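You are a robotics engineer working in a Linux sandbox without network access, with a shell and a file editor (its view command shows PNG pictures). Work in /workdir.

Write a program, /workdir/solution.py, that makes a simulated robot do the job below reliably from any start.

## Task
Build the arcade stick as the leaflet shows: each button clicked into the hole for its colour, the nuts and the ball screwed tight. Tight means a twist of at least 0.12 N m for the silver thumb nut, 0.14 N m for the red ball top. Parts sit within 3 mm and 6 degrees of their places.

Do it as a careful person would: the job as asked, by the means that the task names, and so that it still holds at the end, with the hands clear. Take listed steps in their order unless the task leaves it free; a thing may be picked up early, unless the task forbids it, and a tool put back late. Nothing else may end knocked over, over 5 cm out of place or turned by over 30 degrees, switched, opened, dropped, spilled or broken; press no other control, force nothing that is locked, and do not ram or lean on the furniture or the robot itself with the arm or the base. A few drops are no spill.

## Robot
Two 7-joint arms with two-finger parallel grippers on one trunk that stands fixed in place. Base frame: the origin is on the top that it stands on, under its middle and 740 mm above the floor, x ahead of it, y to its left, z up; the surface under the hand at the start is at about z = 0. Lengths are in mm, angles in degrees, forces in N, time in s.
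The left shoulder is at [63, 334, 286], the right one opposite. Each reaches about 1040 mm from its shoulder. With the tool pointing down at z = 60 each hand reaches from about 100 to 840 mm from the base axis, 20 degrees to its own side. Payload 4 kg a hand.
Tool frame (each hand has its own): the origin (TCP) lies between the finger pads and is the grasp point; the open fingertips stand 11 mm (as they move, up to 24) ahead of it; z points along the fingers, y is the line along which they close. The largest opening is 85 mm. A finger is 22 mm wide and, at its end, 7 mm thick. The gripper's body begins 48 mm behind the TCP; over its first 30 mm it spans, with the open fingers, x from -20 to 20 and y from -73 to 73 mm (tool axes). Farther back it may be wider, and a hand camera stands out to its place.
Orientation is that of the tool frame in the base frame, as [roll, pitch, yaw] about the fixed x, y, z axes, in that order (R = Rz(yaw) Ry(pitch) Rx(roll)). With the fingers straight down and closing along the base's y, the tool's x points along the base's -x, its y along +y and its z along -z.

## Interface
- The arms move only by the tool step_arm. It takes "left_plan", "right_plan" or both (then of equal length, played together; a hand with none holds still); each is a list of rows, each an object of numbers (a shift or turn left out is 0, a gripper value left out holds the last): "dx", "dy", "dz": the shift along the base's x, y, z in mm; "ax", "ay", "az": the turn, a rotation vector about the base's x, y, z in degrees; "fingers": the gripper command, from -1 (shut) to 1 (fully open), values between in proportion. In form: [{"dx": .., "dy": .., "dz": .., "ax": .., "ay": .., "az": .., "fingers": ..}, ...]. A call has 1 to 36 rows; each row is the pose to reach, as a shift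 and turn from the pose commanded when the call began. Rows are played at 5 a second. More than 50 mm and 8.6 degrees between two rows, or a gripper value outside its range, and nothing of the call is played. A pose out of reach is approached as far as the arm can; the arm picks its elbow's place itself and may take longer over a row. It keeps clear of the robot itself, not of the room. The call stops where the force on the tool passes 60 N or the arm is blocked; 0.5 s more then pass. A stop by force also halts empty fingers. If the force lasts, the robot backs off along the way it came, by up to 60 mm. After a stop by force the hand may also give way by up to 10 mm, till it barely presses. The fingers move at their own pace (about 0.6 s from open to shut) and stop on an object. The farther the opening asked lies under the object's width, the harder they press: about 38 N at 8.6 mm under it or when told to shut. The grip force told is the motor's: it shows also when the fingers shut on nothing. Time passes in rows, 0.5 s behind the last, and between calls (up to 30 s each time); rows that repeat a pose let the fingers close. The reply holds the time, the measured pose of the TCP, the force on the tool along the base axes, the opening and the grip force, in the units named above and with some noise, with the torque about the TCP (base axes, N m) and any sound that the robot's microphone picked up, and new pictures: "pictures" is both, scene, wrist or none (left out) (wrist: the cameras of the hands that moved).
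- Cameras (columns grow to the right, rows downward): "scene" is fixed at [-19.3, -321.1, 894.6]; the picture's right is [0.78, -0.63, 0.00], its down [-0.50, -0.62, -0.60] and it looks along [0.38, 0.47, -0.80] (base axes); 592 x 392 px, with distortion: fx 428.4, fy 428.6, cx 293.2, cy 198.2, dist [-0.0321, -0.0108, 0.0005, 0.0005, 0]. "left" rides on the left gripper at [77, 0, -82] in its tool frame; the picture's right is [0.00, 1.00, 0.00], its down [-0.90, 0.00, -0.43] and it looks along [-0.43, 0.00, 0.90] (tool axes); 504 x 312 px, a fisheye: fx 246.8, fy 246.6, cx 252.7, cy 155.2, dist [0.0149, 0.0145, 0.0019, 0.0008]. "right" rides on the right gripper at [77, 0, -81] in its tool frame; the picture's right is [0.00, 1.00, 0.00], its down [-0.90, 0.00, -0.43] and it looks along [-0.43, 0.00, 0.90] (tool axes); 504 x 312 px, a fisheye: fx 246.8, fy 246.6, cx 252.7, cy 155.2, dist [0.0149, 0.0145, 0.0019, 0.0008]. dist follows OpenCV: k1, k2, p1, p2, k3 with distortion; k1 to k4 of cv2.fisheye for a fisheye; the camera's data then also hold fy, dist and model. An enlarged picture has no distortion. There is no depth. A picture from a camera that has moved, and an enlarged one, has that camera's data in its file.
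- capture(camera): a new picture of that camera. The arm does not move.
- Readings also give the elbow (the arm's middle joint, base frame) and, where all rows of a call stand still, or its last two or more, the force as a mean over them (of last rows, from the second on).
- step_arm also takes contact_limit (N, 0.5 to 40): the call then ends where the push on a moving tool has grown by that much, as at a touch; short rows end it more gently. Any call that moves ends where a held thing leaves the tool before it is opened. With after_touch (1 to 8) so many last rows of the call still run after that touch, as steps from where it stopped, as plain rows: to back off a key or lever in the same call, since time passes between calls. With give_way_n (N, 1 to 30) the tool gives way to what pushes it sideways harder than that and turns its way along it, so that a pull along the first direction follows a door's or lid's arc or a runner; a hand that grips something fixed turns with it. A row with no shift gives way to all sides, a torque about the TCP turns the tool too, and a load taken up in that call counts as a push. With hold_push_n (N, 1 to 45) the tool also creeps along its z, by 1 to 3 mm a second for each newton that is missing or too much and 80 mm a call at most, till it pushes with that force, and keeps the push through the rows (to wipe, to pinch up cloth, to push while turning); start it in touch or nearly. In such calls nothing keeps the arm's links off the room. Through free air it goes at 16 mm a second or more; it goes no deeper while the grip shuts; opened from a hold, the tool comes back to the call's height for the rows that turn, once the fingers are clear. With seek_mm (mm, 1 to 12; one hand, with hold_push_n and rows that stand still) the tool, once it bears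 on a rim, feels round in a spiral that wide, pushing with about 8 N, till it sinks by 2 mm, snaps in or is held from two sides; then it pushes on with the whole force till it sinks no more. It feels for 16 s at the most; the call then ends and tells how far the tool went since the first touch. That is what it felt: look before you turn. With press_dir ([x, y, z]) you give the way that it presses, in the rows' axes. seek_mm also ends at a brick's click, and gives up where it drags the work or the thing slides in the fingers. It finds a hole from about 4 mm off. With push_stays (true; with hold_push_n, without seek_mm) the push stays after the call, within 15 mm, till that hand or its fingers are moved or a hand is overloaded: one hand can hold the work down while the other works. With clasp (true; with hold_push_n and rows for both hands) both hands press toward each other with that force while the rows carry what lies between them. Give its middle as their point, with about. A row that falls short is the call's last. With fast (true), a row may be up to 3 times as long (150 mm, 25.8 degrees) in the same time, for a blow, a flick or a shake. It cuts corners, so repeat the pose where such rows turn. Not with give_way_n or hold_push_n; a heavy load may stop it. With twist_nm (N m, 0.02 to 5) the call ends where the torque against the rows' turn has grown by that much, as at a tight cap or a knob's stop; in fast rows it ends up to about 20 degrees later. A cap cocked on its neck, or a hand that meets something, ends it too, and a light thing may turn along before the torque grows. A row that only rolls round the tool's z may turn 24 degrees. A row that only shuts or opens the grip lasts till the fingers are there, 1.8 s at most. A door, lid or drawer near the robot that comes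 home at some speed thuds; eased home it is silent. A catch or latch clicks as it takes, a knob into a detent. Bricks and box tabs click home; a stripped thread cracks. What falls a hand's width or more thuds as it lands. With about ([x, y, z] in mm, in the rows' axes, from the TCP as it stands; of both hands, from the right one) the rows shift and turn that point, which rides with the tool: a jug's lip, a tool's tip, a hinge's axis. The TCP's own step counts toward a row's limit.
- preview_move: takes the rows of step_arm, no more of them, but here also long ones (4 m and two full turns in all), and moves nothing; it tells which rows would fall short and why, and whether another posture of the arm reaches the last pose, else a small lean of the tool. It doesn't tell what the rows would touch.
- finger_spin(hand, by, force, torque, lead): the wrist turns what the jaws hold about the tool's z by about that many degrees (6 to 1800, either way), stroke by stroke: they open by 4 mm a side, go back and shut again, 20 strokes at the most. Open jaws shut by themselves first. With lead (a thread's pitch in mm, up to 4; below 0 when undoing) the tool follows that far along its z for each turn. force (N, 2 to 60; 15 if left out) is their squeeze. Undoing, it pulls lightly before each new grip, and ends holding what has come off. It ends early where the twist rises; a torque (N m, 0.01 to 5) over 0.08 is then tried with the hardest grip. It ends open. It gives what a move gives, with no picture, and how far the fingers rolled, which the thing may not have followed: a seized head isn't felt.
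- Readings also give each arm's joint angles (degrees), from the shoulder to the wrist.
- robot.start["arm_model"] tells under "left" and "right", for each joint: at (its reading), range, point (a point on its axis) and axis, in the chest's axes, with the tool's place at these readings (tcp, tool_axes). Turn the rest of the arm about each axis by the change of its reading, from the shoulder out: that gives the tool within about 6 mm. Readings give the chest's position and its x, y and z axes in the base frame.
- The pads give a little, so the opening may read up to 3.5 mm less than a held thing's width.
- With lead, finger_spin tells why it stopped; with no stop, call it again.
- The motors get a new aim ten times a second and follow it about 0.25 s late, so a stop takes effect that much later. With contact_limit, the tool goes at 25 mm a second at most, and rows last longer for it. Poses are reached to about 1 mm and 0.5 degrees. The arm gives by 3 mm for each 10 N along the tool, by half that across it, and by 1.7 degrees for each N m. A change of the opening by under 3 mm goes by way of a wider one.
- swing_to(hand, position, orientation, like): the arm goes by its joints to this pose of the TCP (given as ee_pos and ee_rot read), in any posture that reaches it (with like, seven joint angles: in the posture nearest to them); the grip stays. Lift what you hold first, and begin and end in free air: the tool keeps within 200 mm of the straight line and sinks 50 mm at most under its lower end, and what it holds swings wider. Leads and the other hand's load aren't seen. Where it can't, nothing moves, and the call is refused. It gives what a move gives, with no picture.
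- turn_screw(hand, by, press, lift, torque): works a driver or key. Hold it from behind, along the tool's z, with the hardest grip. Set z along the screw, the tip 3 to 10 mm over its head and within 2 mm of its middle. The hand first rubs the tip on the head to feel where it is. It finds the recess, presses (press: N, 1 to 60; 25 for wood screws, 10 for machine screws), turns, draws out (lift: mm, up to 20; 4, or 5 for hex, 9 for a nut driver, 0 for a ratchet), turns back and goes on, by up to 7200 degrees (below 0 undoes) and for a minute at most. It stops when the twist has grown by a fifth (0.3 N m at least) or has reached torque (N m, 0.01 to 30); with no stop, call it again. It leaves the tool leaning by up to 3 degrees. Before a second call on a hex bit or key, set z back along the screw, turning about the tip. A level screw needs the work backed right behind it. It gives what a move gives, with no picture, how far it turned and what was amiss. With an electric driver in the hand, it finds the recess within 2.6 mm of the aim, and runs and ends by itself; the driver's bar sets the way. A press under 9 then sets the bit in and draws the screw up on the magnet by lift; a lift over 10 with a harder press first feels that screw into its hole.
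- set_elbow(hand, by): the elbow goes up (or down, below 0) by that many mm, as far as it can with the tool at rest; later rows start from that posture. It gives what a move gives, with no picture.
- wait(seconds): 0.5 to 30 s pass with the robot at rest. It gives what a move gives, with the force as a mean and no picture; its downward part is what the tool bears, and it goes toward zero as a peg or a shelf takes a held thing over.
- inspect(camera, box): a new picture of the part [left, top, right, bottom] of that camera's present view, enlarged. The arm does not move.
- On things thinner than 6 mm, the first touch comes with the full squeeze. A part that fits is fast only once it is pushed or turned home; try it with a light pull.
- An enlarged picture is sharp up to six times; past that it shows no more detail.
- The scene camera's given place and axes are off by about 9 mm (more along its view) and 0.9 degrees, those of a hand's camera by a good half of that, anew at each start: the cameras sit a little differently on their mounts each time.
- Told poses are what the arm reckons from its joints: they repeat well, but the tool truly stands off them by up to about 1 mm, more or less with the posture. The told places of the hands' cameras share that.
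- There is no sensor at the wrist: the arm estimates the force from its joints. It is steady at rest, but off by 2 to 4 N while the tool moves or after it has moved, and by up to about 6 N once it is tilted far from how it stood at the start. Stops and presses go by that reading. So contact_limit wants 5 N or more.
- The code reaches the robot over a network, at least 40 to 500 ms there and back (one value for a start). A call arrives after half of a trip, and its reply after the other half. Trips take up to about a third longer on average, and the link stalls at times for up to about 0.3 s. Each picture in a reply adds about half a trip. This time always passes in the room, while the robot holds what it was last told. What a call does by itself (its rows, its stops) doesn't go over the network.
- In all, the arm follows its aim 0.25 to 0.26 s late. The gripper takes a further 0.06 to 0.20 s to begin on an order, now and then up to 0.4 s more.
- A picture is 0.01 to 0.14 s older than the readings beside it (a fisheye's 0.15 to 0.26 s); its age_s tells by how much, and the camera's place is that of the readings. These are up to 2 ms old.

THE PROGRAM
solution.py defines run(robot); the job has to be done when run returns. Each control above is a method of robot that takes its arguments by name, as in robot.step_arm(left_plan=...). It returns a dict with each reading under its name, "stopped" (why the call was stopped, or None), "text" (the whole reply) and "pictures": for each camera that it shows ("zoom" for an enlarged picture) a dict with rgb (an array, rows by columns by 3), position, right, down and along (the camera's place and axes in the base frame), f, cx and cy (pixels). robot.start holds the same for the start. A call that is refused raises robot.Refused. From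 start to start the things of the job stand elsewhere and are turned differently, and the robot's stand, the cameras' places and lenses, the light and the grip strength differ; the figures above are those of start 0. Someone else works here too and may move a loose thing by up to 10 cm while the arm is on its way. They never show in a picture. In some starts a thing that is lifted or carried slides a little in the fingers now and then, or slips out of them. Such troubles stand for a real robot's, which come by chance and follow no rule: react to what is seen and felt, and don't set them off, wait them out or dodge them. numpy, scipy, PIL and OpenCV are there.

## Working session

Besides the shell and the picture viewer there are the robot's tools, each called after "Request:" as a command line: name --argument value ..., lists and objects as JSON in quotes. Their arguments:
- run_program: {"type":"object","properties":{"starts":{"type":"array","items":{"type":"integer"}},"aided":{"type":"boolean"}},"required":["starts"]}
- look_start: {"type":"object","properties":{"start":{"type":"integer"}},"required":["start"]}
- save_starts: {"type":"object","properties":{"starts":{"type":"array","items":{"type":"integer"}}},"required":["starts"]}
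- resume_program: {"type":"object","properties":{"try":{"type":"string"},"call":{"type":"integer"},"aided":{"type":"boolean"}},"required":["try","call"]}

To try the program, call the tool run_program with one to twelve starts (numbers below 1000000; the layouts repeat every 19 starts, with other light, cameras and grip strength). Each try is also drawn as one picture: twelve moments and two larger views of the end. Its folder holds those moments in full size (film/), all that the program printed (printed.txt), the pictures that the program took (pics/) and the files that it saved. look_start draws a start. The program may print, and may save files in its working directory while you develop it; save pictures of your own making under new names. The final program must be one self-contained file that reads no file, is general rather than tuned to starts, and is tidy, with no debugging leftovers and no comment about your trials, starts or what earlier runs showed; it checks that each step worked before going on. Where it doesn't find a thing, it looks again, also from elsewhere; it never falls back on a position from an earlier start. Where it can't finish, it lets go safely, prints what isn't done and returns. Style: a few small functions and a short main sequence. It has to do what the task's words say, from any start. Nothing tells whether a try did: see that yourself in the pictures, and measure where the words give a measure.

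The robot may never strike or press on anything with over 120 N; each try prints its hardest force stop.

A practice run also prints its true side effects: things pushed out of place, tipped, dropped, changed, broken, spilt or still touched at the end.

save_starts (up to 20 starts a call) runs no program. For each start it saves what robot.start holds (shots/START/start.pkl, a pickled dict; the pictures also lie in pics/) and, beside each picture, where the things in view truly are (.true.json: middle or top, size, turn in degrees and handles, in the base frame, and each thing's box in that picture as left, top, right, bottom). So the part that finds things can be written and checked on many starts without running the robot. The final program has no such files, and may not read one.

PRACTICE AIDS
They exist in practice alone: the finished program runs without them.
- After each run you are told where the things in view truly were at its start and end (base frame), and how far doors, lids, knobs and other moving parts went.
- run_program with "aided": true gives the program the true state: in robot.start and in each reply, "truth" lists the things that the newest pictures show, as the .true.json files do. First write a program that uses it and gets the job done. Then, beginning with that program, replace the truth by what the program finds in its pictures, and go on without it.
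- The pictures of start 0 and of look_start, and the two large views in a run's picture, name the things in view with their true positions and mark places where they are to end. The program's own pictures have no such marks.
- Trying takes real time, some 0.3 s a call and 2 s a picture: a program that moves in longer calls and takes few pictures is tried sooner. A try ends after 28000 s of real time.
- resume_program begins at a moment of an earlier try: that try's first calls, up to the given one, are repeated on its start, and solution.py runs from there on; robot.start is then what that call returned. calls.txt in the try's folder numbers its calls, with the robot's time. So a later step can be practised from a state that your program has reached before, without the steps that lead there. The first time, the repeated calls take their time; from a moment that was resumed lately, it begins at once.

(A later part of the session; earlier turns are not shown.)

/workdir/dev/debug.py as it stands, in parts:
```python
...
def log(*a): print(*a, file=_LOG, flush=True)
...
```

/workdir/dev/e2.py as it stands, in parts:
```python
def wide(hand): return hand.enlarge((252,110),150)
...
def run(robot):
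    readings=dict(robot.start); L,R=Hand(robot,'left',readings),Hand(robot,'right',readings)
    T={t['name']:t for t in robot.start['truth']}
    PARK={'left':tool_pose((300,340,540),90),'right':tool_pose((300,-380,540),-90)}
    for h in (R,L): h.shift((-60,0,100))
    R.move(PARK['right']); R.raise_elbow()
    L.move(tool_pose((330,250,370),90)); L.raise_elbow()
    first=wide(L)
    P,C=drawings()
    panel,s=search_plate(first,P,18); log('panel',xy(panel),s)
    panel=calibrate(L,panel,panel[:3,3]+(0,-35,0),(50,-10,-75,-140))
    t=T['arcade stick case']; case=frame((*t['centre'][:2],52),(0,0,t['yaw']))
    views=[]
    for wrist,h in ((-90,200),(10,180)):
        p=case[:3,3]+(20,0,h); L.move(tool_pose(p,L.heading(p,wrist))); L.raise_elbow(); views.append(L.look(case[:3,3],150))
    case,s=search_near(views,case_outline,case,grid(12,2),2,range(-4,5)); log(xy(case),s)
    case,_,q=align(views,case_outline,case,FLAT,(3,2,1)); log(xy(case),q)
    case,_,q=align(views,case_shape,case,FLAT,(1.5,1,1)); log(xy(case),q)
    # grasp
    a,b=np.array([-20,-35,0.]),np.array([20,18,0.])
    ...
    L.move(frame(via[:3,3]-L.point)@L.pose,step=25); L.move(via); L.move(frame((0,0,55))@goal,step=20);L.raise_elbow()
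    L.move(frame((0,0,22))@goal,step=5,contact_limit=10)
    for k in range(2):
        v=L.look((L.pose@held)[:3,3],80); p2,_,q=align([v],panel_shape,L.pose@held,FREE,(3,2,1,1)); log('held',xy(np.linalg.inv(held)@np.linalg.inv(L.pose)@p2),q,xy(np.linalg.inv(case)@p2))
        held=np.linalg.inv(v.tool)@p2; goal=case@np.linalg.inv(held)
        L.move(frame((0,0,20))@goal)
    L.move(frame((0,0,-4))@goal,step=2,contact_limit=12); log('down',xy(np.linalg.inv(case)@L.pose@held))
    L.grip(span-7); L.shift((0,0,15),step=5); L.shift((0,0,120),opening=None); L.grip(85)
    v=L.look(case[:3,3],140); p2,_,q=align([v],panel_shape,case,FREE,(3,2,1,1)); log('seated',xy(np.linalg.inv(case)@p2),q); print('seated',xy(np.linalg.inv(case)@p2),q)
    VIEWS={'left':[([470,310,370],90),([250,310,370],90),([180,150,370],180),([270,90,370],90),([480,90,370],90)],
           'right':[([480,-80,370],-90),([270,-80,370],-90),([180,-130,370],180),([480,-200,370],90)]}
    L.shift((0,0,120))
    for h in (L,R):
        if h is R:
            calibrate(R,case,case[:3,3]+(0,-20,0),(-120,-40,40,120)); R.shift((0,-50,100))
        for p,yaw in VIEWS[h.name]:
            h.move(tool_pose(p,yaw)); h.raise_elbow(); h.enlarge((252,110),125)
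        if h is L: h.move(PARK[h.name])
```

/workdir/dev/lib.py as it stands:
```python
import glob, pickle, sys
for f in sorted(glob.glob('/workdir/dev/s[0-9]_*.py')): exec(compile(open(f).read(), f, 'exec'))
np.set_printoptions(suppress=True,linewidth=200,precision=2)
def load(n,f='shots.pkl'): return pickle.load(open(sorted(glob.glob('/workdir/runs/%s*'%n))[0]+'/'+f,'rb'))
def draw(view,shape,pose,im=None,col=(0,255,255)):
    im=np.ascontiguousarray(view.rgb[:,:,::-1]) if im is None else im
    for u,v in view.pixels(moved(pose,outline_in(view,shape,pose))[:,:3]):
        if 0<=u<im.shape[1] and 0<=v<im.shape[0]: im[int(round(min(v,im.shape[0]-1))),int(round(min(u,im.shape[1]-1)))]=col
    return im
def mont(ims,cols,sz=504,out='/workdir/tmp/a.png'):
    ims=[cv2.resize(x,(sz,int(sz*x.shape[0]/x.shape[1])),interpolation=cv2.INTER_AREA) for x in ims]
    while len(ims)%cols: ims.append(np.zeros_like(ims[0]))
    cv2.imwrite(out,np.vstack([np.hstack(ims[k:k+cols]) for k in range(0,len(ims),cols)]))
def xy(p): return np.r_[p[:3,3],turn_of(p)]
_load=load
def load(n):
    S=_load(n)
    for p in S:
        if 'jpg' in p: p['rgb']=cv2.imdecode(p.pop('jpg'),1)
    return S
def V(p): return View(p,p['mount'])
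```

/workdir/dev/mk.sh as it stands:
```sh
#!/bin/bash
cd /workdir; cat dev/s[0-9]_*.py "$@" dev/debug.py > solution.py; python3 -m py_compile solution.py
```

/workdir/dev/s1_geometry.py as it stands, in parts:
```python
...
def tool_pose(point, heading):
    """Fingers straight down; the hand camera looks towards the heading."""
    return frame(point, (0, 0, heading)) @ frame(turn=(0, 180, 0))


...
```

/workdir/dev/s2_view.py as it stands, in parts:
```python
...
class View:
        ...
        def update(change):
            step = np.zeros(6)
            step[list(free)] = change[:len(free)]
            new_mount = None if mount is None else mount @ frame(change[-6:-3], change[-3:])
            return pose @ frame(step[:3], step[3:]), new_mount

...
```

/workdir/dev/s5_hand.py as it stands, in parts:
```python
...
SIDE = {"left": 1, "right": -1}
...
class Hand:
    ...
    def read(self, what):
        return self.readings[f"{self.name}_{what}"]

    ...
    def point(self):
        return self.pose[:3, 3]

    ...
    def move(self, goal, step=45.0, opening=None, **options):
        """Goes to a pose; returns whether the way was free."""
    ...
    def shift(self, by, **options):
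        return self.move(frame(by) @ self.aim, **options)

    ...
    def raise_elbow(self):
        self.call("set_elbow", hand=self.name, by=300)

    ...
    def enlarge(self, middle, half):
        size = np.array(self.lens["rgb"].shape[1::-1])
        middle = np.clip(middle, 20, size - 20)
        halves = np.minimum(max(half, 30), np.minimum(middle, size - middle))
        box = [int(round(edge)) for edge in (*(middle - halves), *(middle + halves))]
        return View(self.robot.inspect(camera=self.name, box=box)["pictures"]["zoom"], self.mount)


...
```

View /workdir/tmp/a.png

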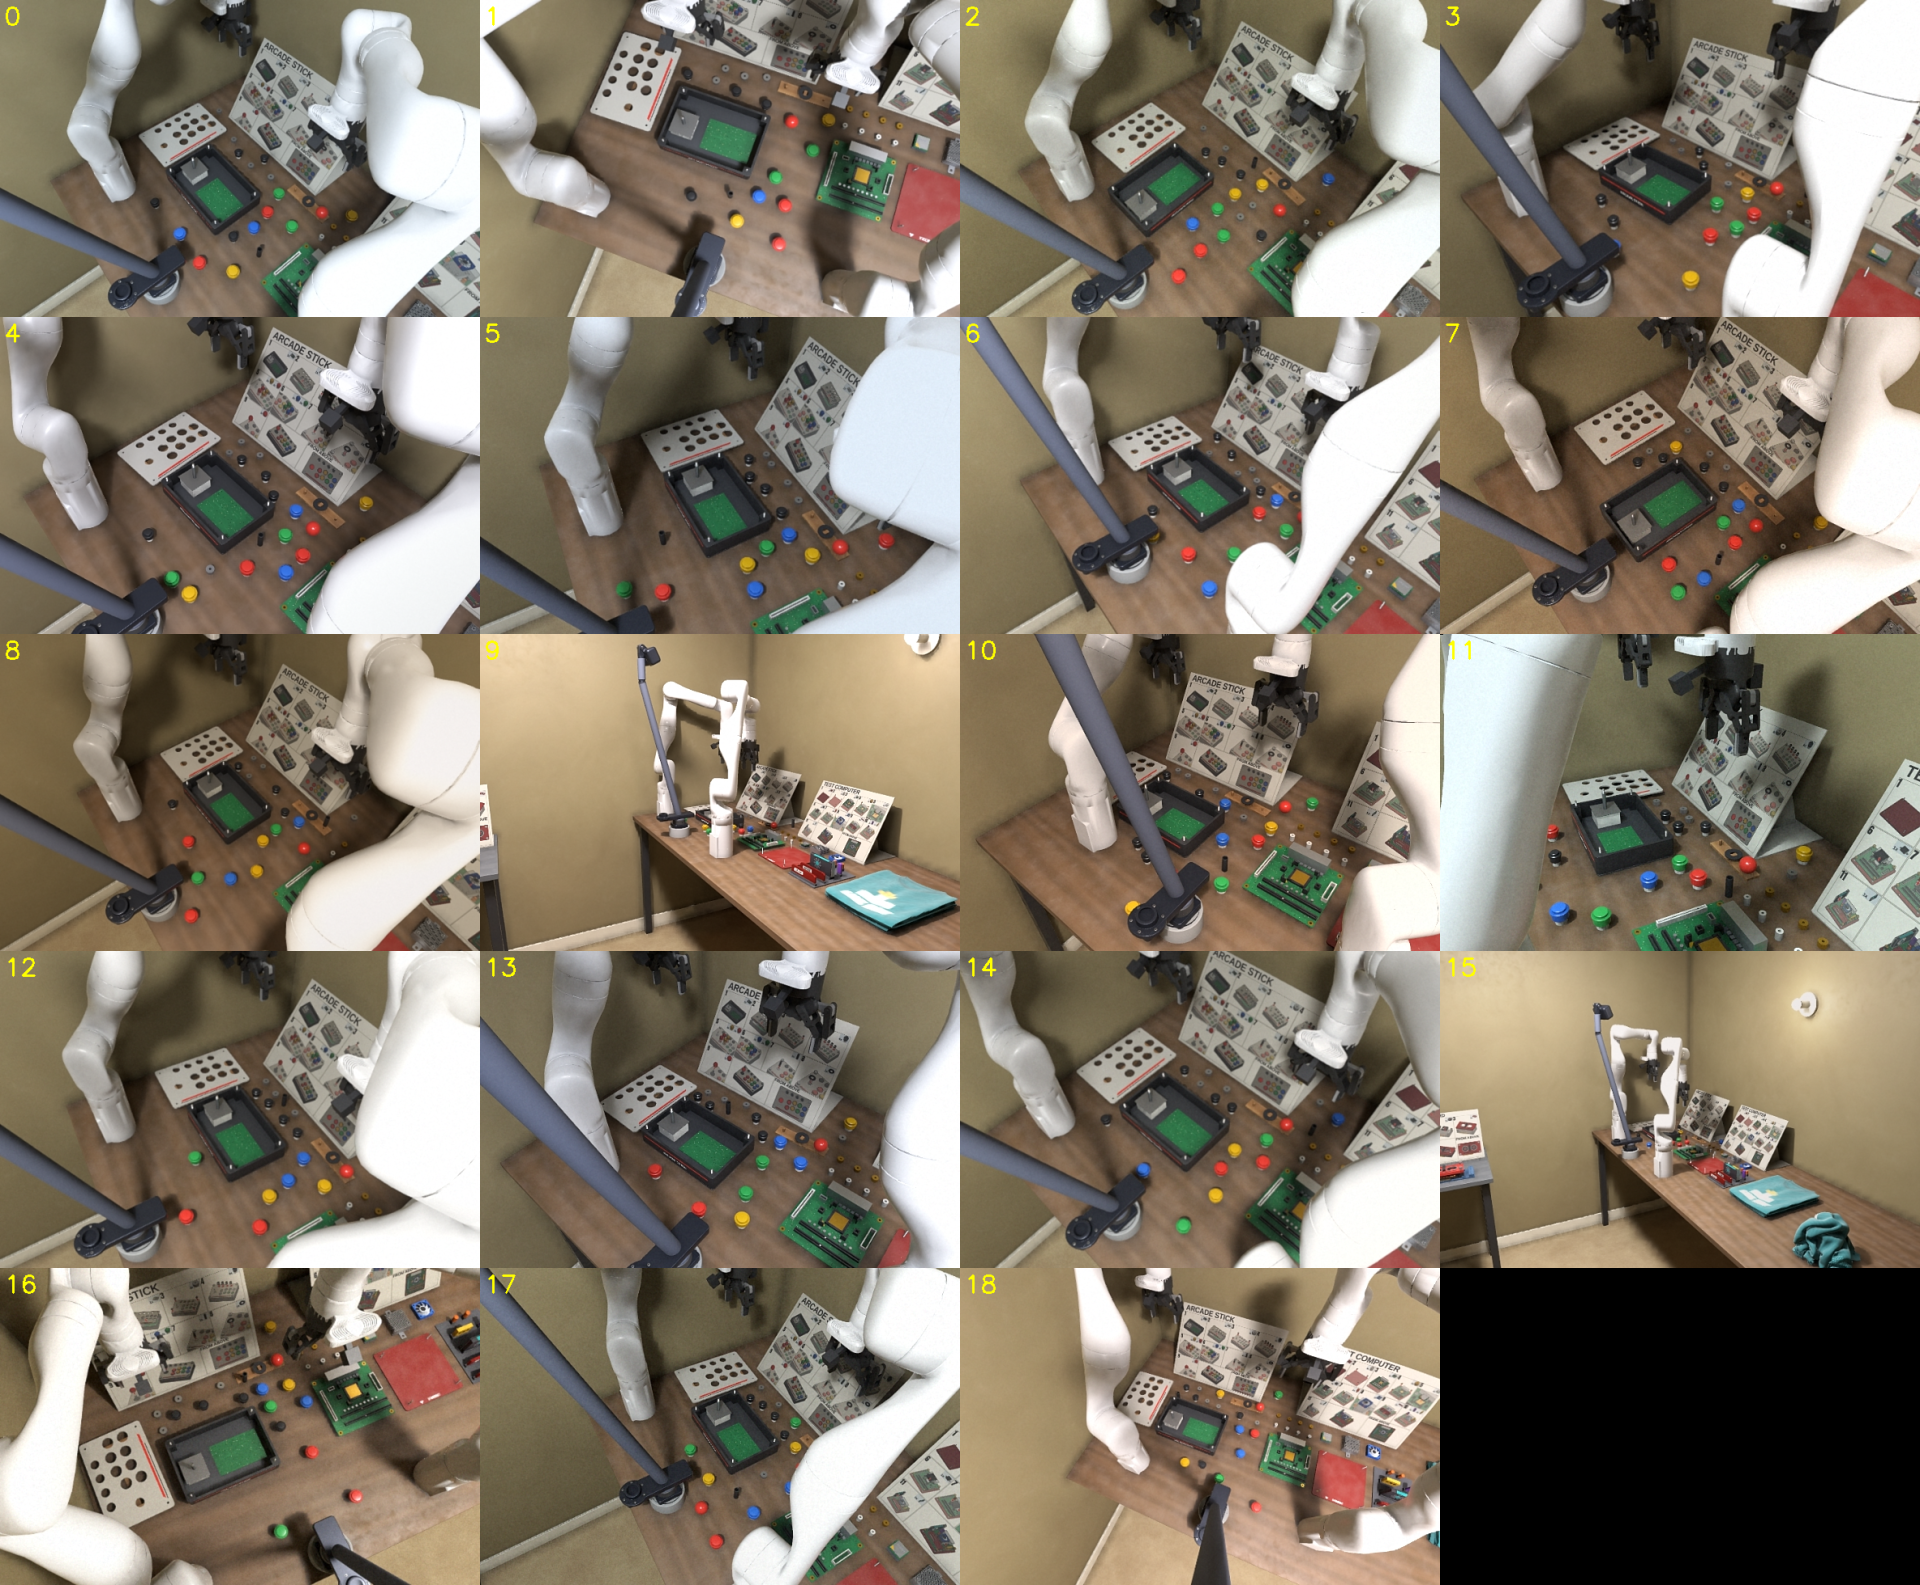

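```bash
cd /workdir; python3 - <<'EOF'
s=open('dev/e2.py').read()
s=s.replace("    for h in (R,L): h.shift((-60,0,100))\n","    for h in (R,L): h.shift((-60,0,max(380-h.point[2],0)))\n")
s=s.replace("    first=wide(L)\n","    first=wide(L)\n    L.move(tool_pose((280,90,370),90)); L.raise_elbow(); wide(L)\n")
s=s.replace("""    VIEWS={'left':[([470,310,370],90),([250,310,370],90),([180,150,370],180),([270,90,370],90),([480,90,370],90)],
           'right':[([480,-80,370],-90),([270,-80,370],-90),([180,-130,370],180),([480,-200,370],90)]}""",
"""    VIEWS={'left':[([470,300,370],90),([260,300,370],90),([170,170,370],180),([270,60,370],90),([480,60,370],90)],
           'right':[([480,-20,370],-90),([270,-20,370],-90),([170,-130,370],180),([330,-170,370],90),([520,-170,370],90)]}""")
s=s.replace("h.enlarge((252,110),125)","h.enlarge((252,130),130)")
s=s.replace("    T={t['name']:t for t in robot.start['truth']}\n","    T={t['name']:t for t in robot.start['truth']}\n    log({n:(readings[n+'_ee_pos'],readings[n+'_ee_rot']) for n in SIDE})\n")
s=s.replace("    t=T['arcade stick case'];","    T.update({t['name']:t for t in robot.truth or []}); t=T['arcade stick case'];")
s=s.replace("; print('seated',xy(np.linalg.inv(case)@p2),q)","")
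open('dev/e2.py','w').write(s)
EOF
dev/mk.sh dev/e2.py; cat > tmp/t1.py <<'EOF'
exec(open('/workdir/dev/lib.py').read())
for k in range(19):
    s=pickle.load(open(f'/workdir/shots/{k}/start.pkl','rb')); print(k,s['left_ee_pos'],s['left_ee_rot'],s['right_ee_pos'],s['right_ee_rot'],s['arm_model']['left']['point'][0])
EOF
python3 tmp/t1.py
```

```text
0 [518.6, 352.2, 295.2] [180.0, 0.1, 180.0] [449.8, -95.8, 281.8] [-180.0, 0.0, 180.0] [60.0, 330.0, -128.3]
1 [420.4, 184.8, 302.7] [-180.0, 0.0, 180.0] [440.7, -131.0, 266.3] [180.0, 0.0, -180.0] [60.0, 330.0, -128.3]
2 [493.3, 387.6, 270.4] [180.0, 0.1, 180.0] [450.0, -95.6, 317.2] [-179.9, 0.0, -180.0] [60.0, 330.0, -128.3]
3 [439.2, 319.9, 291.2] [180.0, 0.0, -179.8] [436.1, -145.1, 353.2] [-180.0, 0.0, 179.9] [60.0, 330.0, -128.3]
4 [470.9, 270.0, 312.0] [-180.0, -0.1, 179.8] [450.1, -92.4, 317.3] [179.9, 0.0, -179.9] [60.0, 330.0, -128.3]
5 [482.8, 416.8, 261.1] [-180.0, 0.0, 180.0] [457.2, -54.9, 272.7] [179.9, 0.1, 180.0] [60.0, 330.0, -128.3]
6 [432.9, 154.4, 344.5] [-180.0, 0.0, 180.0] [434.0, -152.7, 256.6] [179.9, 0.1, -179.9] [60.0, 330.0, -128.3]
7 [416.3, 194.8, 326.1] [-180.0, 0.0, 180.0] [432.9, -155.0, 348.0] [180.0, 0.0, -179.9] [60.0, 330.0, -128.3]
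8 [472.8, 344.4, 315.0] [-180.0, 0.0, 180.0] [447.7, -106.8, 282.2] [-180.0, 0.0, 180.0] [60.0, 330.0, -128.3]
9 [395.4, 234.6, 300.6] [-180.0, 0.1, -180.0] [374.4, -34.6, 310.1] [-180.0, 0.0, -179.9] [60.0, 330.0, -128.3]
10 [533.5, 504.5, 254.3] [-179.9, 0.0, -179.9] [376.2, 7.7, 295.5] [179.9, 0.0, -179.9] [60.0, 330.0, -128.3]
11 [405.2, 216.7, 343.5] [179.9, -0.1, -179.7] [450.7, -90.8, 287.8] [-180.0, 0.0, -179.9] [60.0, 330.0, -128.3]
12 [511.8, 361.9, 287.8] [-179.9, 0.0, -179.9] [436.3, -145.1, 311.2] [180.0, 0.0, 180.0] [60.0, 330.0, -128.3]
13 [448.1, 438.8, 310.0] [-180.0, 0.0, 180.0] [375.4, 20.0, 353.6] [-180.0, 0.0, -180.0] [60.0, 330.0, -128.3]
14 [401.2, 224.6, 298.9] [-180.0, 0.0, 180.0] [424.4, -176.9, 276.3] [-180.0, 0.0, 180.0] [60.0, 330.0, -128.3]
15 [370.7, 468.1, 358.4] [180.0, 0.0, 179.9] [372.9, 51.2, 270.4] [179.9, -0.1, 179.8] [60.0, 330.0, -128.3]
16 [484.2, 246.9, 278.1] [-180.0, 0.0, -179.9] [366.1, -85.6, 349.8] [180.0, 0.0, -180.0] [60.0, 330.0, -128.3]
17 [421.5, 342.9, 270.8] [180.0, 0.1, 180.0] [451.3, -88.3, 307.0] [-180.0, 0.1, -179.9] [60.0, 330.0, -128.3]
18 [518.4, 404.6, 282.9] [180.0, 0.0, 180.0] [366.1, -86.3, 340.2] [180.0, 0.0, 180.0] [60.0, 330.0, -128.3]
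```

Request:
run_program --starts '[19,20,21,22,23,24,25,26,27,28,29,30]' --aided true

```text
start 19: the program ran to its end; ended at 151 s after 100 calls; force stops 0; side effects: none; picture: runs/014_start19/film.png
truly, at the start (base frame, mm): arcade stick case middle [272.0, 144.0, 47.0], turned -90.0 degrees; button panel middle [327.0, 384.0, 16.0], turned 0.0 degrees; lever sleeve middle [247.0, -98.0, 21.0], turned 10.0 degrees; dust disc middle [464.0, -70.0, 15.0], turned -90.0 degrees; silver thumb nut middle [489.0, 394.0, 7.0], turned -120.0 degrees; silver thumb nut middle [445.0, 256.0, 7.0], turned -66.0 degrees; silver thumb nut middle [420.0, 138.0, 7.0], turned 25.0 degrees; silver thumb nut middle [439.0, 65.0, 7.0], turned 164.0 degrees; red arcade button middle [344.0, -23.0, 17.0], turned -16.0 degrees; red arcade button middle [106.0, -22.0, 17.0], turned -165.0 degrees; yellow arcade button middle [159.0, -95.0, 17.0], turned -28.0 degrees; yellow arcade button middle [521.0, -184.0, 17.0], turned 141.0 degrees; green arcade button middle [412.0, 2.0, 17.0], turned -86.0 degrees; green arcade button middle [366.0, -99.0, 17.0], turned -173.0 degrees; blue arcade button middle [281.0, -35.0, 17.0], turned -69.0 degrees; blue arcade button middle [112.0, 79.0, 17.0], turned -4.0 degrees
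truly, at the end (base frame, mm): arcade stick case middle [272.0, 144.0, 47.0], turned -90.0 degrees; button panel middle [272.0, 143.0, 50.0], turned -90.0 degrees; lever sleeve middle [247.0, -98.0, 21.0], turned 10.0 degrees; dust disc middle [464.0, -70.0, 15.0], turned -90.0 degrees; silver thumb nut middle [489.0, 394.0, 7.0], turned -120.0 degrees; silver thumb nut middle [445.0, 256.0, 7.0], turned -66.0 degrees; silver thumb nut middle [420.0, 138.0, 7.0], turned 25.0 degrees; silver thumb nut middle [439.0, 65.0, 7.0], turned 164.0 degrees; red arcade button middle [344.0, -23.0, 17.0], turned -16.0 degrees; red arcade button middle [106.0, -22.0, 17.0], turned -165.0 degrees; yellow arcade button middle [159.0, -95.0, 17.0], turned -28.0 degrees; yellow arcade button middle [521.0, -184.0, 17.0], turned 141.0 degrees; green arcade button middle [412.0, 2.0, 17.0], turned -86.0 degrees; green arcade button middle [366.0, -99.0, 17.0], turned -173.0 degrees; blue arcade button middle [281.0, -35.0, 17.0], turned -69.0 degrees; blue arcade button middle [112.0, 79.0, 17.0], turned -4.0 degrees

start 20: the program ran to its end; ended at 148 s after 99 calls; force stops 0; side effects: none; picture: runs/014_start20/film.png
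truly, at the start (base frame, mm): arcade stick case middle [322.0, 94.0, 47.0], turned -90.0 degrees; button panel middle [390.0, 342.0, 16.0], turned 1.0 degrees; lever sleeve middle [184.0, 0.0, 21.0], turned 162.0 degrees; dust disc middle [512.0, -96.0, 15.0], turned -90.0 degrees; silver thumb nut middle [465.0, 141.0, 7.0], turned -86.0 degrees; silver thumb nut middle [507.0, 129.0, 7.0], turned -96.0 degrees; silver thumb nut middle [520.0, 16.0, 7.0], turned 84.0 degrees; silver thumb nut middle [503.0, 73.0, 7.0], turned -160.0 degrees; red arcade button middle [109.0, -152.0, 17.0], turned 166.0 degrees; red arcade button middle [205.0, -137.0, 17.0], turned 17.0 degrees; yellow arcade button middle [127.0, -37.0, 17.0], turned 79.0 degrees; yellow arcade button middle [457.0, -175.0, 17.0], turned -109.0 degrees; green arcade button middle [264.0, -93.0, 17.0], turned -15.0 degrees; green arcade button middle [364.0, -160.0, 17.0], turned -103.0 degrees; blue arcade button middle [636.0, -216.0, 17.0], turned -17.0 degrees; blue arcade button middle [204.0, -69.0, 17.0], turned 110.0 degrees
truly, at the end (base frame, mm): arcade stick case middle [322.0, 94.0, 47.0], turned -90.0 degrees; button panel middle [322.0, 93.0, 50.0], turned -90.0 degrees; lever sleeve middle [184.0, 0.0, 21.0], turned 162.0 degrees; dust disc middle [512.0, -96.0, 15.0], turned -90.0 degrees; silver thumb nut middle [465.0, 141.0, 7.0], turned -86.0 degrees; silver thumb nut middle [507.0, 129.0, 7.0], turned -96.0 degrees; silver thumb nut middle [520.0, 16.0, 7.0], turned 84.0 degrees; silver thumb nut middle [503.0, 73.0, 7.0], turned -160.0 degrees; red arcade button middle [109.0, -152.0, 17.0], turned 166.0 degrees; red arcade button middle [205.0, -137.0, 17.0], turned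 17.0 degrees; yellow arcade button middle [127.0, -37.0, 17.0], turned 79.0 degrees; yellow arcade button middle [457.0, -175.0, 17.0], turned -109.0 degrees; green arcade button middle [264.0, -93.0, 17.0], turned -15.0 degrees; green arcade button middle [364.0, -160.0, 17.0], turned -103.0 degrees; blue arcade button middle [636.0, -216.0, 17.0], turned -17.0 degrees; blue arcade button middle [204.0, -69.0, 17.0], turned 110.0 degrees

start 21: the program ran to its end; ended at 148 s after 100 calls; force stops 0; side effects: none; picture: runs/014_start21/film.png
truly, at the start (base frame, mm): arcade stick case middle [233.0, 161.0, 47.0], turned 3.0 degrees; button panel middle [300.0, 367.0, 16.0], turned 5.0 degrees; lever sleeve middle [497.0, 55.0, 21.0], turned 141.0 degrees; dust disc middle [511.0, -52.0, 15.0], turned -93.0 degrees; silver thumb nut middle [479.0, 264.0, 7.0], turned -96.0 degrees; silver thumb nut middle [476.0, 156.0, 7.0], turned 43.0 degrees; silver thumb nut middle [391.0, -40.0, 7.0], turned 175.0 degrees; silver thumb nut middle [340.0, -43.0, 7.0], turned 170.0 degrees; red arcade button middle [107.0, -65.0, 17.0], turned -52.0 degrees; red arcade button middle [190.0, -49.0, 17.0], turned 4.0 degrees; yellow arcade button middle [374.0, 13.0, 17.0], turned -68.0 degrees; yellow arcade button middle [455.0, -14.0, 17.0], turned 105.0 degrees; green arcade button middle [304.0, 10.0, 17.0], turned -17.0 degrees; green arcade button middle [262.0, -58.0, 17.0], turned -107.0 degrees; blue arcade button middle [618.0, -125.0, 17.0], turned 96.0 degrees; blue arcade button middle [224.0, 20.0, 17.0], turned 12.0 degrees
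truly, at the end (base frame, mm): arcade stick case middle [233.0, 161.0, 47.0], turned 3.0 degrees; button panel middle [236.0, 158.0, 64.0], turned 2.0 degrees; lever sleeve middle [497.0, 55.0, 21.0], turned 141.0 degrees; dust disc middle [511.0, -52.0, 15.0], turned -93.0 degrees; silver thumb nut middle [479.0, 264.0, 7.0], turned -96.0 degrees; silver thumb nut middle [476.0, 156.0, 7.0], turned 43.0 degrees; silver thumb nut middle [391.0, -40.0, 7.0], turned 175.0 degrees; silver thumb nut middle [340.0, -43.0, 7.0], turned 170.0 degrees; red arcade button middle [107.0, -65.0, 17.0], turned -52.0 degrees; red arcade button middle [190.0, -49.0, 17.0], turned 4.0 degrees; yellow arcade button middle [374.0, 13.0, 17.0], turned -68.0 degrees; yellow arcade button middle [455.0, -14.0, 17.0], turned 105.0 degrees; green arcade button middle [304.0, 10.0, 17.0], turned -17.0 degrees; green arcade button middle [262.0, -58.0, 17.0], turned -107.0 degrees; blue arcade button middle [618.0, -125.0, 17.0], turned 96.0 degrees; blue arcade button middle [224.0, 20.0, 17.0], turned 12.0 degrees

start 22: the program ran to its end; ended at 140 s after 99 calls; force stops 0; side effects: none; picture: runs/014_start22/film.png
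truly, at the start (base frame, mm): arcade stick case middle [320.0, 145.0, 47.0], turned -86.0 degrees; button panel middle [371.0, 386.0, 16.0], turned 0.0 degrees; lever sleeve middle [560.0, -167.0, 21.0], turned -102.0 degrees; dust disc middle [513.0, -53.0, 15.0], turned -93.0 degrees; silver thumb nut middle [505.0, 258.0, 7.0], turned -115.0 degrees; silver thumb nut middle [484.0, 204.0, 7.0], turned -68.0 degrees; silver thumb nut middle [453.0, 5.0, 7.0], turned 127.0 degrees; silver thumb nut middle [521.0, 55.0, 7.0], turned 120.0 degrees; red arcade button middle [392.0, -115.0, 17.0], turned -95.0 degrees; red arcade button middle [271.0, -84.0, 17.0], turned 38.0 degrees; yellow arcade button middle [154.0, -130.0, 17.0], turned 2.0 degrees; yellow arcade button middle [443.0, -61.0, 17.0], turned -91.0 degrees; green arcade button middle [362.0, -29.0, 17.0], turned -78.0 degrees; green arcade button middle [329.0, -112.0, 17.0], turned -10.0 degrees; blue arcade button middle [635.0, -159.0, 17.0], turned 102.0 degrees; blue arcade button middle [102.0, 46.0, 17.0], turned 160.0 degrees
truly, at the end (base frame, mm): arcade stick case middle [320.0, 145.0, 47.0], turned -86.0 degrees; button panel middle [319.0, 145.0, 50.0], turned -86.0 degrees; lever sleeve middle [560.0, -167.0, 21.0], turned -102.0 degrees; dust disc middle [513.0, -53.0, 15.0], turned -93.0 degrees; silver thumb nut middle [505.0, 258.0, 7.0], turned -115.0 degrees; silver thumb nut middle [484.0, 204.0, 7.0], turned -68.0 degrees; silver thumb nut middle [453.0, 5.0, 7.0], turned 127.0 degrees; silver thumb nut middle [521.0, 55.0, 7.0], turned 120.0 degrees; red arcade button middle [392.0, -115.0, 17.0], turned -95.0 degrees; red arcade button middle [271.0, -84.0, 17.0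], turned 38.0 degrees; yellow arcade button middle [154.0, -130.0, 17.0], turned 2.0 degrees; yellow arcade button middle [443.0, -61.0, 17.0], turned -91.0 degrees; green arcade button middle [362.0, -29.0, 17.0], turned -78.0 degrees; green arcade button middle [329.0, -112.0, 17.0], turned -10.0 degrees; blue arcade button middle [635.0, -159.0, 17.0], turned 102.0 degrees; blue arcade button middle [102.0, 46.0, 17.0], turned 160.0 degrees

start 23: the program ran to its end; ended at 137 s after 99 calls; force stops 0; side effects: none; picture: runs/014_start23/film.png
truly, at the start (base frame, mm): arcade stick case middle [322.0, 144.0, 47.0], turned -90.0 degrees; button panel middle [341.0, 382.0, 16.0], turned 4.0 degrees; lever sleeve middle [326.0, -15.0, 21.0], turned 36.0 degrees; dust disc middle [513.0, -37.0, 15.0], turned -92.0 degrees; silver thumb nut middle [511.0, 265.0, 7.0], turned -12.0 degrees; silver thumb nut middle [192.0, 6.0, 7.0], turned -129.0 degrees; silver thumb nut middle [457.0, 255.0, 7.0], turned 15.0 degrees; silver thumb nut middle [515.0, 190.0, 7.0], turned -28.0 degrees; red arcade button middle [369.0, -109.0, 17.0], turned -96.0 degrees; red arcade button middle [253.0, -49.0, 17.0], turned -35.0 degrees; yellow arcade button middle [120.0, -15.0, 17.0], turned 96.0 degrees; yellow arcade button middle [599.0, -111.0, 17.0], turned 150.0 degrees; green arcade button middle [377.0, -45.0, 17.0], turned -111.0 degrees; green arcade button middle [111.0, 37.0, 17.0], turned 178.0 degrees; blue arcade button middle [447.0, -13.0, 17.0], turned 2.0 degrees; blue arcade button middle [310.0, -113.0, 17.0], turned -109.0 degrees
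truly, at the end (base frame, mm): arcade stick case middle [322.0, 143.0, 47.0], turned -90.0 degrees; button panel middle [323.0, 143.0, 50.0], turned -90.0 degrees; lever sleeve middle [326.0, -15.0, 21.0], turned 36.0 degrees; dust disc middle [513.0, -37.0, 15.0], turned -92.0 degrees; silver thumb nut middle [511.0, 265.0, 7.0], turned -12.0 degrees; silver thumb nut middle [192.0, 6.0, 7.0], turned -129.0 degrees; silver thumb nut middle [457.0, 255.0, 7.0], turned 15.0 degrees; silver thumb nut middle [515.0, 190.0, 7.0], turned -28.0 degrees; red arcade button middle [369.0, -109.0, 17.0], turned -96.0 degrees; red arcade button middle [253.0, -49.0, 17.0], turned -35.0 degrees; yellow arcade button middle [120.0, -15.0, 17.0], turned 96.0 degrees; yellow arcade button middle [599.0, -111.0, 17.0], turned 150.0 degrees; green arcade button middle [377.0, -45.0, 17.0], turned -111.0 degrees; green arcade button middle [111.0, 37.0, 17.0], turned 178.0 degrees; blue arcade button middle [447.0, -13.0, 17.0], turned 2.0 degrees; blue arcade button middle [310.0, -113.0, 17.0], turned -109.0 degrees

start 24: the program ran to its end; ended at 172 s after 99 calls; force stops 0; side effects: none; picture: runs/014_start24/film.png
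truly, at the start (base frame, mm): arcade stick case middle [319.0, 246.0, 47.0], turned -89.0 degrees; button panel middle [363.0, 488.0, 16.0], turned 0.0 degrees; lever sleeve middle [166.0, 205.0, 21.0], turned -111.0 degrees; dust disc middle [512.0, 53.0, 15.0], turned -90.0 degrees; silver thumb nut middle [523.0, 340.0, 7.0], turned -87.0 degrees; silver thumb nut middle [516.0, 302.0, 7.0], turned -72.0 degrees; silver thumb nut middle [518.0, 225.0, 7.0], turned -96.0 degrees; silver thumb nut middle [510.0, 164.0, 7.0], turned -95.0 degrees; red arcade button middle [616.0, -32.0, 17.0], turned 156.0 degrees; red arcade button middle [117.0, 77.0, 17.0], turned -74.0 degrees; yellow arcade button middle [305.0, 56.0, 17.0], turned -105.0 degrees; yellow arcade button middle [444.0, 12.0, 17.0], turned -112.0 degrees; green arcade button middle [364.0, 75.0, 17.0], turned -98.0 degrees; green arcade button middle [47.0, 119.0, 17.0], turned 15.0 degrees; blue arcade button middle [427.0, 81.0, 17.0], turned -171.0 degrees; blue arcade button middle [290.0, -3.0, 17.0], turned -74.0 degrees
truly, at the end (base frame, mm): arcade stick case middle [319.0, 246.0, 47.0], turned -89.0 degrees; button panel middle [319.0, 245.0, 50.0], turned -89.0 degrees; lever sleeve middle [166.0, 205.0, 21.0], turned -111.0 degrees; dust disc middle [512.0, 53.0, 15.0], turned -90.0 degrees; silver thumb nut middle [523.0, 340.0, 7.0], turned -87.0 degrees; silver thumb nut middle [516.0, 302.0, 7.0], turned -72.0 degrees; silver thumb nut middle [518.0, 225.0, 7.0], turned -96.0 degrees; silver thumb nut middle [510.0, 164.0, 7.0], turned -95.0 degrees; red arcade button middle [616.0, -32.0, 17.0], turned 156.0 degrees; red arcade button middle [117.0, 77.0, 17.0], turned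 -74.0 degrees; yellow arcade button middle [305.0, 56.0, 17.0], turned -105.0 degrees; yellow arcade button middle [444.0, 12.0, 17.0], turned -112.0 degrees; green arcade button middle [364.0, 75.0, 17.0], turned -98.0 degrees; green arcade button middle [47.0, 119.0, 17.0], turned 15.0 degrees; blue arcade button middle [427.0, 81.0, 17.0], turned -171.0 degrees; blue arcade button middle [290.0, -3.0, 17.0], turned -74.0 degrees

start 25: the program ran to its end; ended at 183 s after 99 calls; force stops 0; side effects: none; picture: runs/014_start25/film.png
truly, at the start (base frame, mm): arcade stick case middle [272.0, 94.0, 47.0], turned -90.0 degrees; button panel middle [298.0, 339.0, 16.0], turned -1.0 degrees; lever sleeve middle [474.0, -163.0, 27.0], turned -137.0 degrees; dust disc middle [462.0, -96.0, 15.0], turned -90.0 degrees; silver thumb nut middle [427.0, 15.0, 7.0], turned 86.0 degrees; silver thumb nut middle [400.0, 193.0, 7.0], turned -65.0 degrees; silver thumb nut middle [406.0, 71.0, 7.0], turned -66.0 degrees; silver thumb nut middle [452.0, 58.0, 7.0], turned -99.0 degrees; red arcade button middle [338.0, -82.0, 17.0], turned 83.0 degrees; red arcade button middle [117.0, -72.0, 17.0], turned 64.0 degrees; yellow arcade button middle [82.0, 25.0, 17.0], turned 21.0 degrees; yellow arcade button middle [527.0, -213.0, 17.0], turned -22.0 degrees; green arcade button middle [201.0, -137.0, 17.0], turned 130.0 degrees; green arcade button middle [349.0, -164.0, 17.0], turned -49.0 degrees; blue arcade button middle [406.0, -79.0, 17.0], turned -110.0 degrees; blue arcade button middle [98.0, -171.0, 17.0], turned 91.0 degrees
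truly, at the end (base frame, mm): arcade stick case middle [272.0, 94.0, 47.0], turned -90.0 degrees; button panel middle [272.0, 93.0, 50.0], turned -90.0 degrees; lever sleeve middle [474.0, -163.0, 27.0], turned -137.0 degrees; dust disc middle [462.0, -96.0, 15.0], turned -90.0 degrees; silver thumb nut middle [427.0, 15.0, 7.0], turned 86.0 degrees; silver thumb nut middle [400.0, 193.0, 7.0], turned -65.0 degrees; silver thumb nut middle [406.0, 71.0, 7.0], turned -66.0 degrees; silver thumb nut middle [452.0, 58.0, 7.0], turned -99.0 degrees; red arcade button middle [338.0, -82.0, 17.0], turned 83.0 degrees; red arcade button middle [117.0, -72.0, 17.0], turned 64.0 degrees; yellow arcade button middle [82.0, 25.0, 17.0], turned 21.0 degrees; yellow arcade button middle [527.0, -213.0, 17.0], turned -22.0 degrees; green arcade button middle [201.0, -137.0, 17.0], turned 130.0 degrees; green arcade button middle [349.0, -164.0, 17.0], turned -49.0 degrees; blue arcade button middle [406.0, -79.0, 17.0], turned -110.0 degrees; blue arcade button middle [98.0, -171.0, 17.0], turned 91.0 degrees

start 26: the program ran to its end; ended at 136 s after 99 calls; force stops 0; side effects: none; picture: runs/014_start26/film.png
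truly, at the start (base frame, mm): arcade stick case middle [238.0, 48.0, 47.0], turned -1.0 degrees; button panel middle [327.0, 334.0, 16.0], turned 0.0 degrees; lever sleeve middle [265.0, -150.0, 21.0], turned -125.0 degrees; dust disc middle [462.0, -96.0, 15.0], turned -90.0 degrees; silver thumb nut middle [329.0, 216.0, 7.0], turned 41.0 degrees; silver thumb nut middle [462.0, 207.0, 7.0], turned -36.0 degrees; silver thumb nut middle [458.0, 103.0, 7.0], turned -20.0 degrees; silver thumb nut middle [463.0, 40.0, 7.0], turned -126.0 degrees; red arcade button middle [324.0, -142.0, 17.0], turned -96.0 degrees; red arcade button middle [164.0, -88.0, 17.0], turned -142.0 degrees; yellow arcade button middle [393.0, 175.0, 17.0], turned -170.0 degrees; yellow arcade button middle [529.0, -236.0, 17.0], turned -128.0 degrees; green arcade button middle [338.0, -85.0, 17.0], turned 67.0 degrees; green arcade button middle [140.0, -153.0, 17.0], turned -90.0 degrees; blue arcade button middle [401.0, -73.0, 17.0], turned -79.0 degrees; blue arcade button middle [206.0, -164.0, 17.0], turned -8.0 degrees
truly, at the end (base frame, mm): arcade stick case middle [238.0, 48.0, 47.0], turned -1.0 degrees; button panel middle [238.0, 48.0, 50.0], turned -1.0 degrees; lever sleeve middle [265.0, -150.0, 21.0], turned -125.0 degrees; dust disc middle [462.0, -96.0, 15.0], turned -90.0 degrees; silver thumb nut middle [329.0, 216.0, 7.0], turned 41.0 degrees; silver thumb nut middle [462.0, 207.0, 7.0], turned -36.0 degrees; silver thumb nut middle [458.0, 103.0, 7.0], turned -20.0 degrees; silver thumb nut middle [463.0, 40.0, 7.0], turned -126.0 degrees; red arcade button middle [324.0, -142.0, 17.0], turned -96.0 degrees; red arcade button middle [164.0, -88.0, 17.0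], turned -142.0 degrees; yellow arcade button middle [393.0, 175.0, 17.0], turned -170.0 degrees; yellow arcade button middle [529.0, -236.0, 17.0], turned -128.0 degrees; green arcade button middle [338.0, -85.0, 17.0], turned 67.0 degrees; green arcade button middle [140.0, -153.0, 17.0], turned -90.0 degrees; blue arcade button middle [401.0, -73.0, 17.0], turned -79.0 degrees; blue arcade button middle [206.0, -164.0, 17.0], turned -8.0 degrees

start 27: the program ran to its end; ended at 151 s after 99 calls; force stops 0; side effects: none; picture: runs/014_start27/film.png
truly, at the start (base frame, mm): arcade stick case middle [322.0, 158.0, 47.0], turned -90.0 degrees; button panel middle [377.0, 387.0, 16.0], turned 0.0 degrees; lever sleeve middle [517.0, -89.0, 27.0], turned 22.0 degrees; dust disc middle [505.0, -42.0, 15.0], turned -90.0 degrees; silver thumb nut middle [513.0, 258.0, 7.0], turned -99.0 degrees; silver thumb nut middle [515.0, 208.0, 7.0], turned -54.0 degrees; silver thumb nut middle [449.0, 202.0, 7.0], turned -159.0 degrees; silver thumb nut middle [607.0, -125.0, 7.0], turned -32.0 degrees; red arcade button middle [46.0, -85.0, 17.0], turned 68.0 degrees; red arcade button middle [150.0, 100.0, 17.0], turned 179.0 degrees; yellow arcade button middle [324.0, -25.0, 17.0], turned -95.0 degrees; yellow arcade button middle [251.0, -88.0, 17.0], turned 56.0 degrees; green arcade button middle [380.0, -18.0, 17.0], turned -79.0 degrees; green arcade button middle [112.0, -9.0, 17.0], turned 45.0 degrees; blue arcade button middle [452.0, -39.0, 17.0], turned -85.0 degrees; blue arcade button middle [181.0, -63.0, 17.0], turned -80.0 degrees
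truly, at the end (base frame, mm): arcade stick case middle [322.0, 158.0, 47.0], turned -90.0 degrees; button panel middle [322.0, 158.0, 50.0], turned -90.0 degrees; lever sleeve middle [517.0, -89.0, 27.0], turned 22.0 degrees; dust disc middle [505.0, -42.0, 15.0], turned -90.0 degrees; silver thumb nut middle [513.0, 258.0, 7.0], turned -99.0 degrees; silver thumb nut middle [515.0, 208.0, 7.0], turned -54.0 degrees; silver thumb nut middle [449.0, 202.0, 7.0], turned -159.0 degrees; silver thumb nut middle [607.0, -125.0, 7.0], turned -32.0 degrees; red arcade button middle [46.0, -85.0, 17.0], turned 68.0 degrees; red arcade button middle [150.0, 100.0, 17.0], turned 179.0 degrees; yellow arcade button middle [324.0, -25.0, 17.0], turned -95.0 degrees; yellow arcade button middle [251.0, -88.0, 17.0], turned 56.0 degrees; green arcade button middle [380.0, -18.0, 17.0], turned -79.0 degrees; green arcade button middle [112.0, -9.0, 17.0], turned 45.0 degrees; blue arcade button middle [452.0, -39.0, 17.0], turned -85.0 degrees; blue arcade button middle [181.0, -63.0, 17.0], turned -80.0 degrees

start 28: the program ran to its end; ended at 131 s after 99 calls; force stops 0; side effects: none; picture: runs/014_start28/film.png
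truly, at the start (base frame, mm): arcade stick case middle [272.0, 94.0, 47.0], turned -90.0 degrees; button panel middle [324.0, 326.0, 16.0], turned 1.0 degrees; lever sleeve middle [570.0, -166.0, 21.0], turned -133.0 degrees; dust disc middle [462.0, -97.0, 15.0], turned -90.0 degrees; silver thumb nut middle [462.0, 202.0, 7.0], turned -85.0 degrees; silver thumb nut middle [460.0, 159.0, 7.0], turned -77.0 degrees; silver thumb nut middle [459.0, 115.0, 7.0], turned -102.0 degrees; silver thumb nut middle [467.0, 75.0, 7.0], turned -85.0 degrees; red arcade button middle [265.0, -154.0, 17.0], turned 80.0 degrees; red arcade button middle [192.0, -108.0, 17.0], turned -62.0 degrees; yellow arcade button middle [260.0, -81.0, 17.0], turned -97.0 degrees; yellow arcade button middle [136.0, -12.0, 17.0], turned 92.0 degrees; green arcade button middle [101.0, 172.0, 17.0], turned 51.0 degrees; green arcade button middle [125.0, -79.0, 17.0], turned -7.0 degrees; blue arcade button middle [323.0, -141.0, 17.0], turned 79.0 degrees; blue arcade button middle [72.0, -231.0, 17.0], turned 145.0 degrees
truly, at the end (base frame, mm): arcade stick case middle [272.0, 93.0, 47.0], turned -90.0 degrees; button panel middle [272.0, 93.0, 50.0], turned -90.0 degrees; lever sleeve middle [570.0, -166.0, 21.0], turned -133.0 degrees; dust disc middle [462.0, -97.0, 15.0], turned -90.0 degrees; silver thumb nut middle [462.0, 202.0, 7.0], turned -85.0 degrees; silver thumb nut middle [460.0, 159.0, 7.0], turned -77.0 degrees; silver thumb nut middle [459.0, 115.0, 7.0], turned -102.0 degrees; silver thumb nut middle [467.0, 75.0, 7.0], turned -85.0 degrees; red arcade button middle [265.0, -154.0, 17.0], turned 80.0 degrees; red arcade button middle [192.0, -108.0, 17.0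], turned -62.0 degrees; yellow arcade button middle [260.0, -81.0, 17.0], turned -97.0 degrees; yellow arcade button middle [136.0, -12.0, 17.0], turned 92.0 degrees; green arcade button middle [101.0, 172.0, 17.0], turned 51.0 degrees; green arcade button middle [125.0, -79.0, 17.0], turned -7.0 degrees; blue arcade button middle [323.0, -141.0, 17.0], turned 79.0 degrees; blue arcade button middle [72.0, -231.0, 17.0], turned 145.0 degrees

start 29: the program ran to its end; ended at 149 s after 99 calls; force stops 0; side effects: none; picture: runs/014_start29/film.png
truly, at the start (base frame, mm): arcade stick case middle [226.0, 227.0, 47.0], turned -90.0 degrees; button panel middle [277.0, 483.0, 16.0], turned 0.0 degrees; lever sleeve middle [173.0, 7.0, 21.0], turned 76.0 degrees; dust disc middle [414.0, 99.0, 15.0], turned -93.0 degrees; silver thumb nut middle [415.0, 366.0, 7.0], turned -129.0 degrees; silver thumb nut middle [404.0, 205.0, 7.0], turned 50.0 degrees; silver thumb nut middle [411.0, 320.0, 7.0], turned 5.0 degrees; silver thumb nut middle [350.0, 69.0, 7.0], turned -163.0 degrees; red arcade button middle [285.0, -15.0, 17.0], turned -84.0 degrees; red arcade button middle [70.0, 86.0, 17.0], turned -27.0 degrees; yellow arcade button middle [348.0, -16.0, 17.0], turned 53.0 degrees; green arcade button middle [508.0, -57.0, 17.0], turned -96.0 degrees; green arcade button middle [119.0, -21.0, 17.0], turned -99.0 degrees; blue arcade button middle [354.0, 135.0, 17.0], turned -94.0 degrees; blue arcade button middle [235.0, 59.0, 17.0], turned 18.0 degrees; black arcade button middle [360.0, 364.0, 17.0], turned -128.0 degrees
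truly, at the end (base frame, mm): arcade stick case middle [226.0, 227.0, 47.0], turned -90.0 degrees; button panel middle [231.0, 225.0, 64.0], turned -90.0 degrees; lever sleeve middle [173.0, 7.0, 21.0], turned 76.0 degrees; dust disc middle [414.0, 99.0, 15.0], turned -93.0 degrees; silver thumb nut middle [415.0, 366.0, 7.0], turned -129.0 degrees; silver thumb nut middle [404.0, 205.0, 7.0], turned 50.0 degrees; silver thumb nut middle [411.0, 320.0, 7.0], turned 5.0 degrees; silver thumb nut middle [350.0, 69.0, 7.0], turned -163.0 degrees; red arcade button middle [285.0, -15.0, 17.0], turned -84.0 degrees; red arcade button middle [70.0, 86.0, 17.0], turned -27.0 degrees; yellow arcade button middle [-47.0, 85.0, 17.0], turned -110.0 degrees; yellow arcade button middle [348.0, -16.0, 17.0], turned 53.0 degrees; green arcade button middle [508.0, -57.0, 17.0], turned -96.0 degrees; green arcade button middle [119.0, -21.0, 17.0], turned -99.0 degrees; blue arcade button middle [354.0, 135.0, 17.0], turned -94.0 degrees; blue arcade button middle [235.0, 59.0, 17.0], turned 18.0 degrees

start 30: the program ran to its end; ended at 154 s after 99 calls; force stops 0; side effects: none; picture: runs/014_start30/film.png
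truly, at the start (base frame, mm): arcade stick case middle [322.0, 144.0, 47.0], turned -90.0 degrees; button panel middle [377.0, 383.0, 16.0], turned 0.0 degrees; lever sleeve middle [444.0, -138.0, 21.0], turned -90.0 degrees; dust disc middle [512.0, -47.0, 15.0], turned -90.0 degrees; silver thumb nut middle [463.0, 258.0, 7.0], turned 20.0 degrees; silver thumb nut middle [508.0, 186.0, 7.0], turned 19.0 degrees; silver thumb nut middle [584.0, -147.0, 7.0], turned 170.0 degrees; silver thumb nut middle [500.0, 139.0, 7.0], turned 111.0 degrees; red arcade button middle [405.0, -90.0, 17.0], turned 40.0 degrees; red arcade button middle [180.0, 203.0, 17.0], turned -76.0 degrees; yellow arcade button middle [105.0, 32.0, 17.0], turned 62.0 degrees; yellow arcade button middle [639.0, -116.0, 17.0], turned 122.0 degrees; green arcade button middle [394.0, -32.0, 17.0], turned -86.0 degrees; green arcade button middle [210.0, -113.0, 17.0], turned -156.0 degrees; blue arcade button middle [318.0, -56.0, 17.0], turned 98.0 degrees; blue arcade button middle [149.0, -72.0, 17.0], turned 105.0 degrees
truly, at the end (base frame, mm): arcade stick case middle [322.0, 143.0, 47.0], turned -90.0 degrees; button panel middle [322.0, 144.0, 50.0], turned -90.0 degrees; lever sleeve middle [444.0, -138.0, 21.0], turned -90.0 degrees; dust disc middle [512.0, -47.0, 15.0], turned -90.0 degrees; silver thumb nut middle [463.0, 258.0, 7.0], turned 20.0 degrees; silver thumb nut middle [508.0, 186.0, 7.0], turned 19.0 degrees; silver thumb nut middle [584.0, -147.0, 7.0], turned 170.0 degrees; silver thumb nut middle [500.0, 139.0, 7.0], turned 111.0 degrees; red arcade button middle [405.0, -90.0, 17.0], turned 40.0 degrees; red arcade button middle [180.0, 203.0, 17.0],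 turned -76.0 degrees; yellow arcade button middle [105.0, 32.0, 17.0], turned 62.0 degrees; yellow arcade button middle [639.0, -116.0, 17.0], turned 122.0 degrees; green arcade button middle [394.0, -32.0, 17.0], turned -86.0 degrees; green arcade button middle [210.0, -113.0, 17.0], turned -156.0 degrees; blue arcade button middle [318.0, -56.0, 17.0], turned 98.0 degrees; blue arcade button middle [149.0, -72.0, 17.0], turned 105.0 degrees
```

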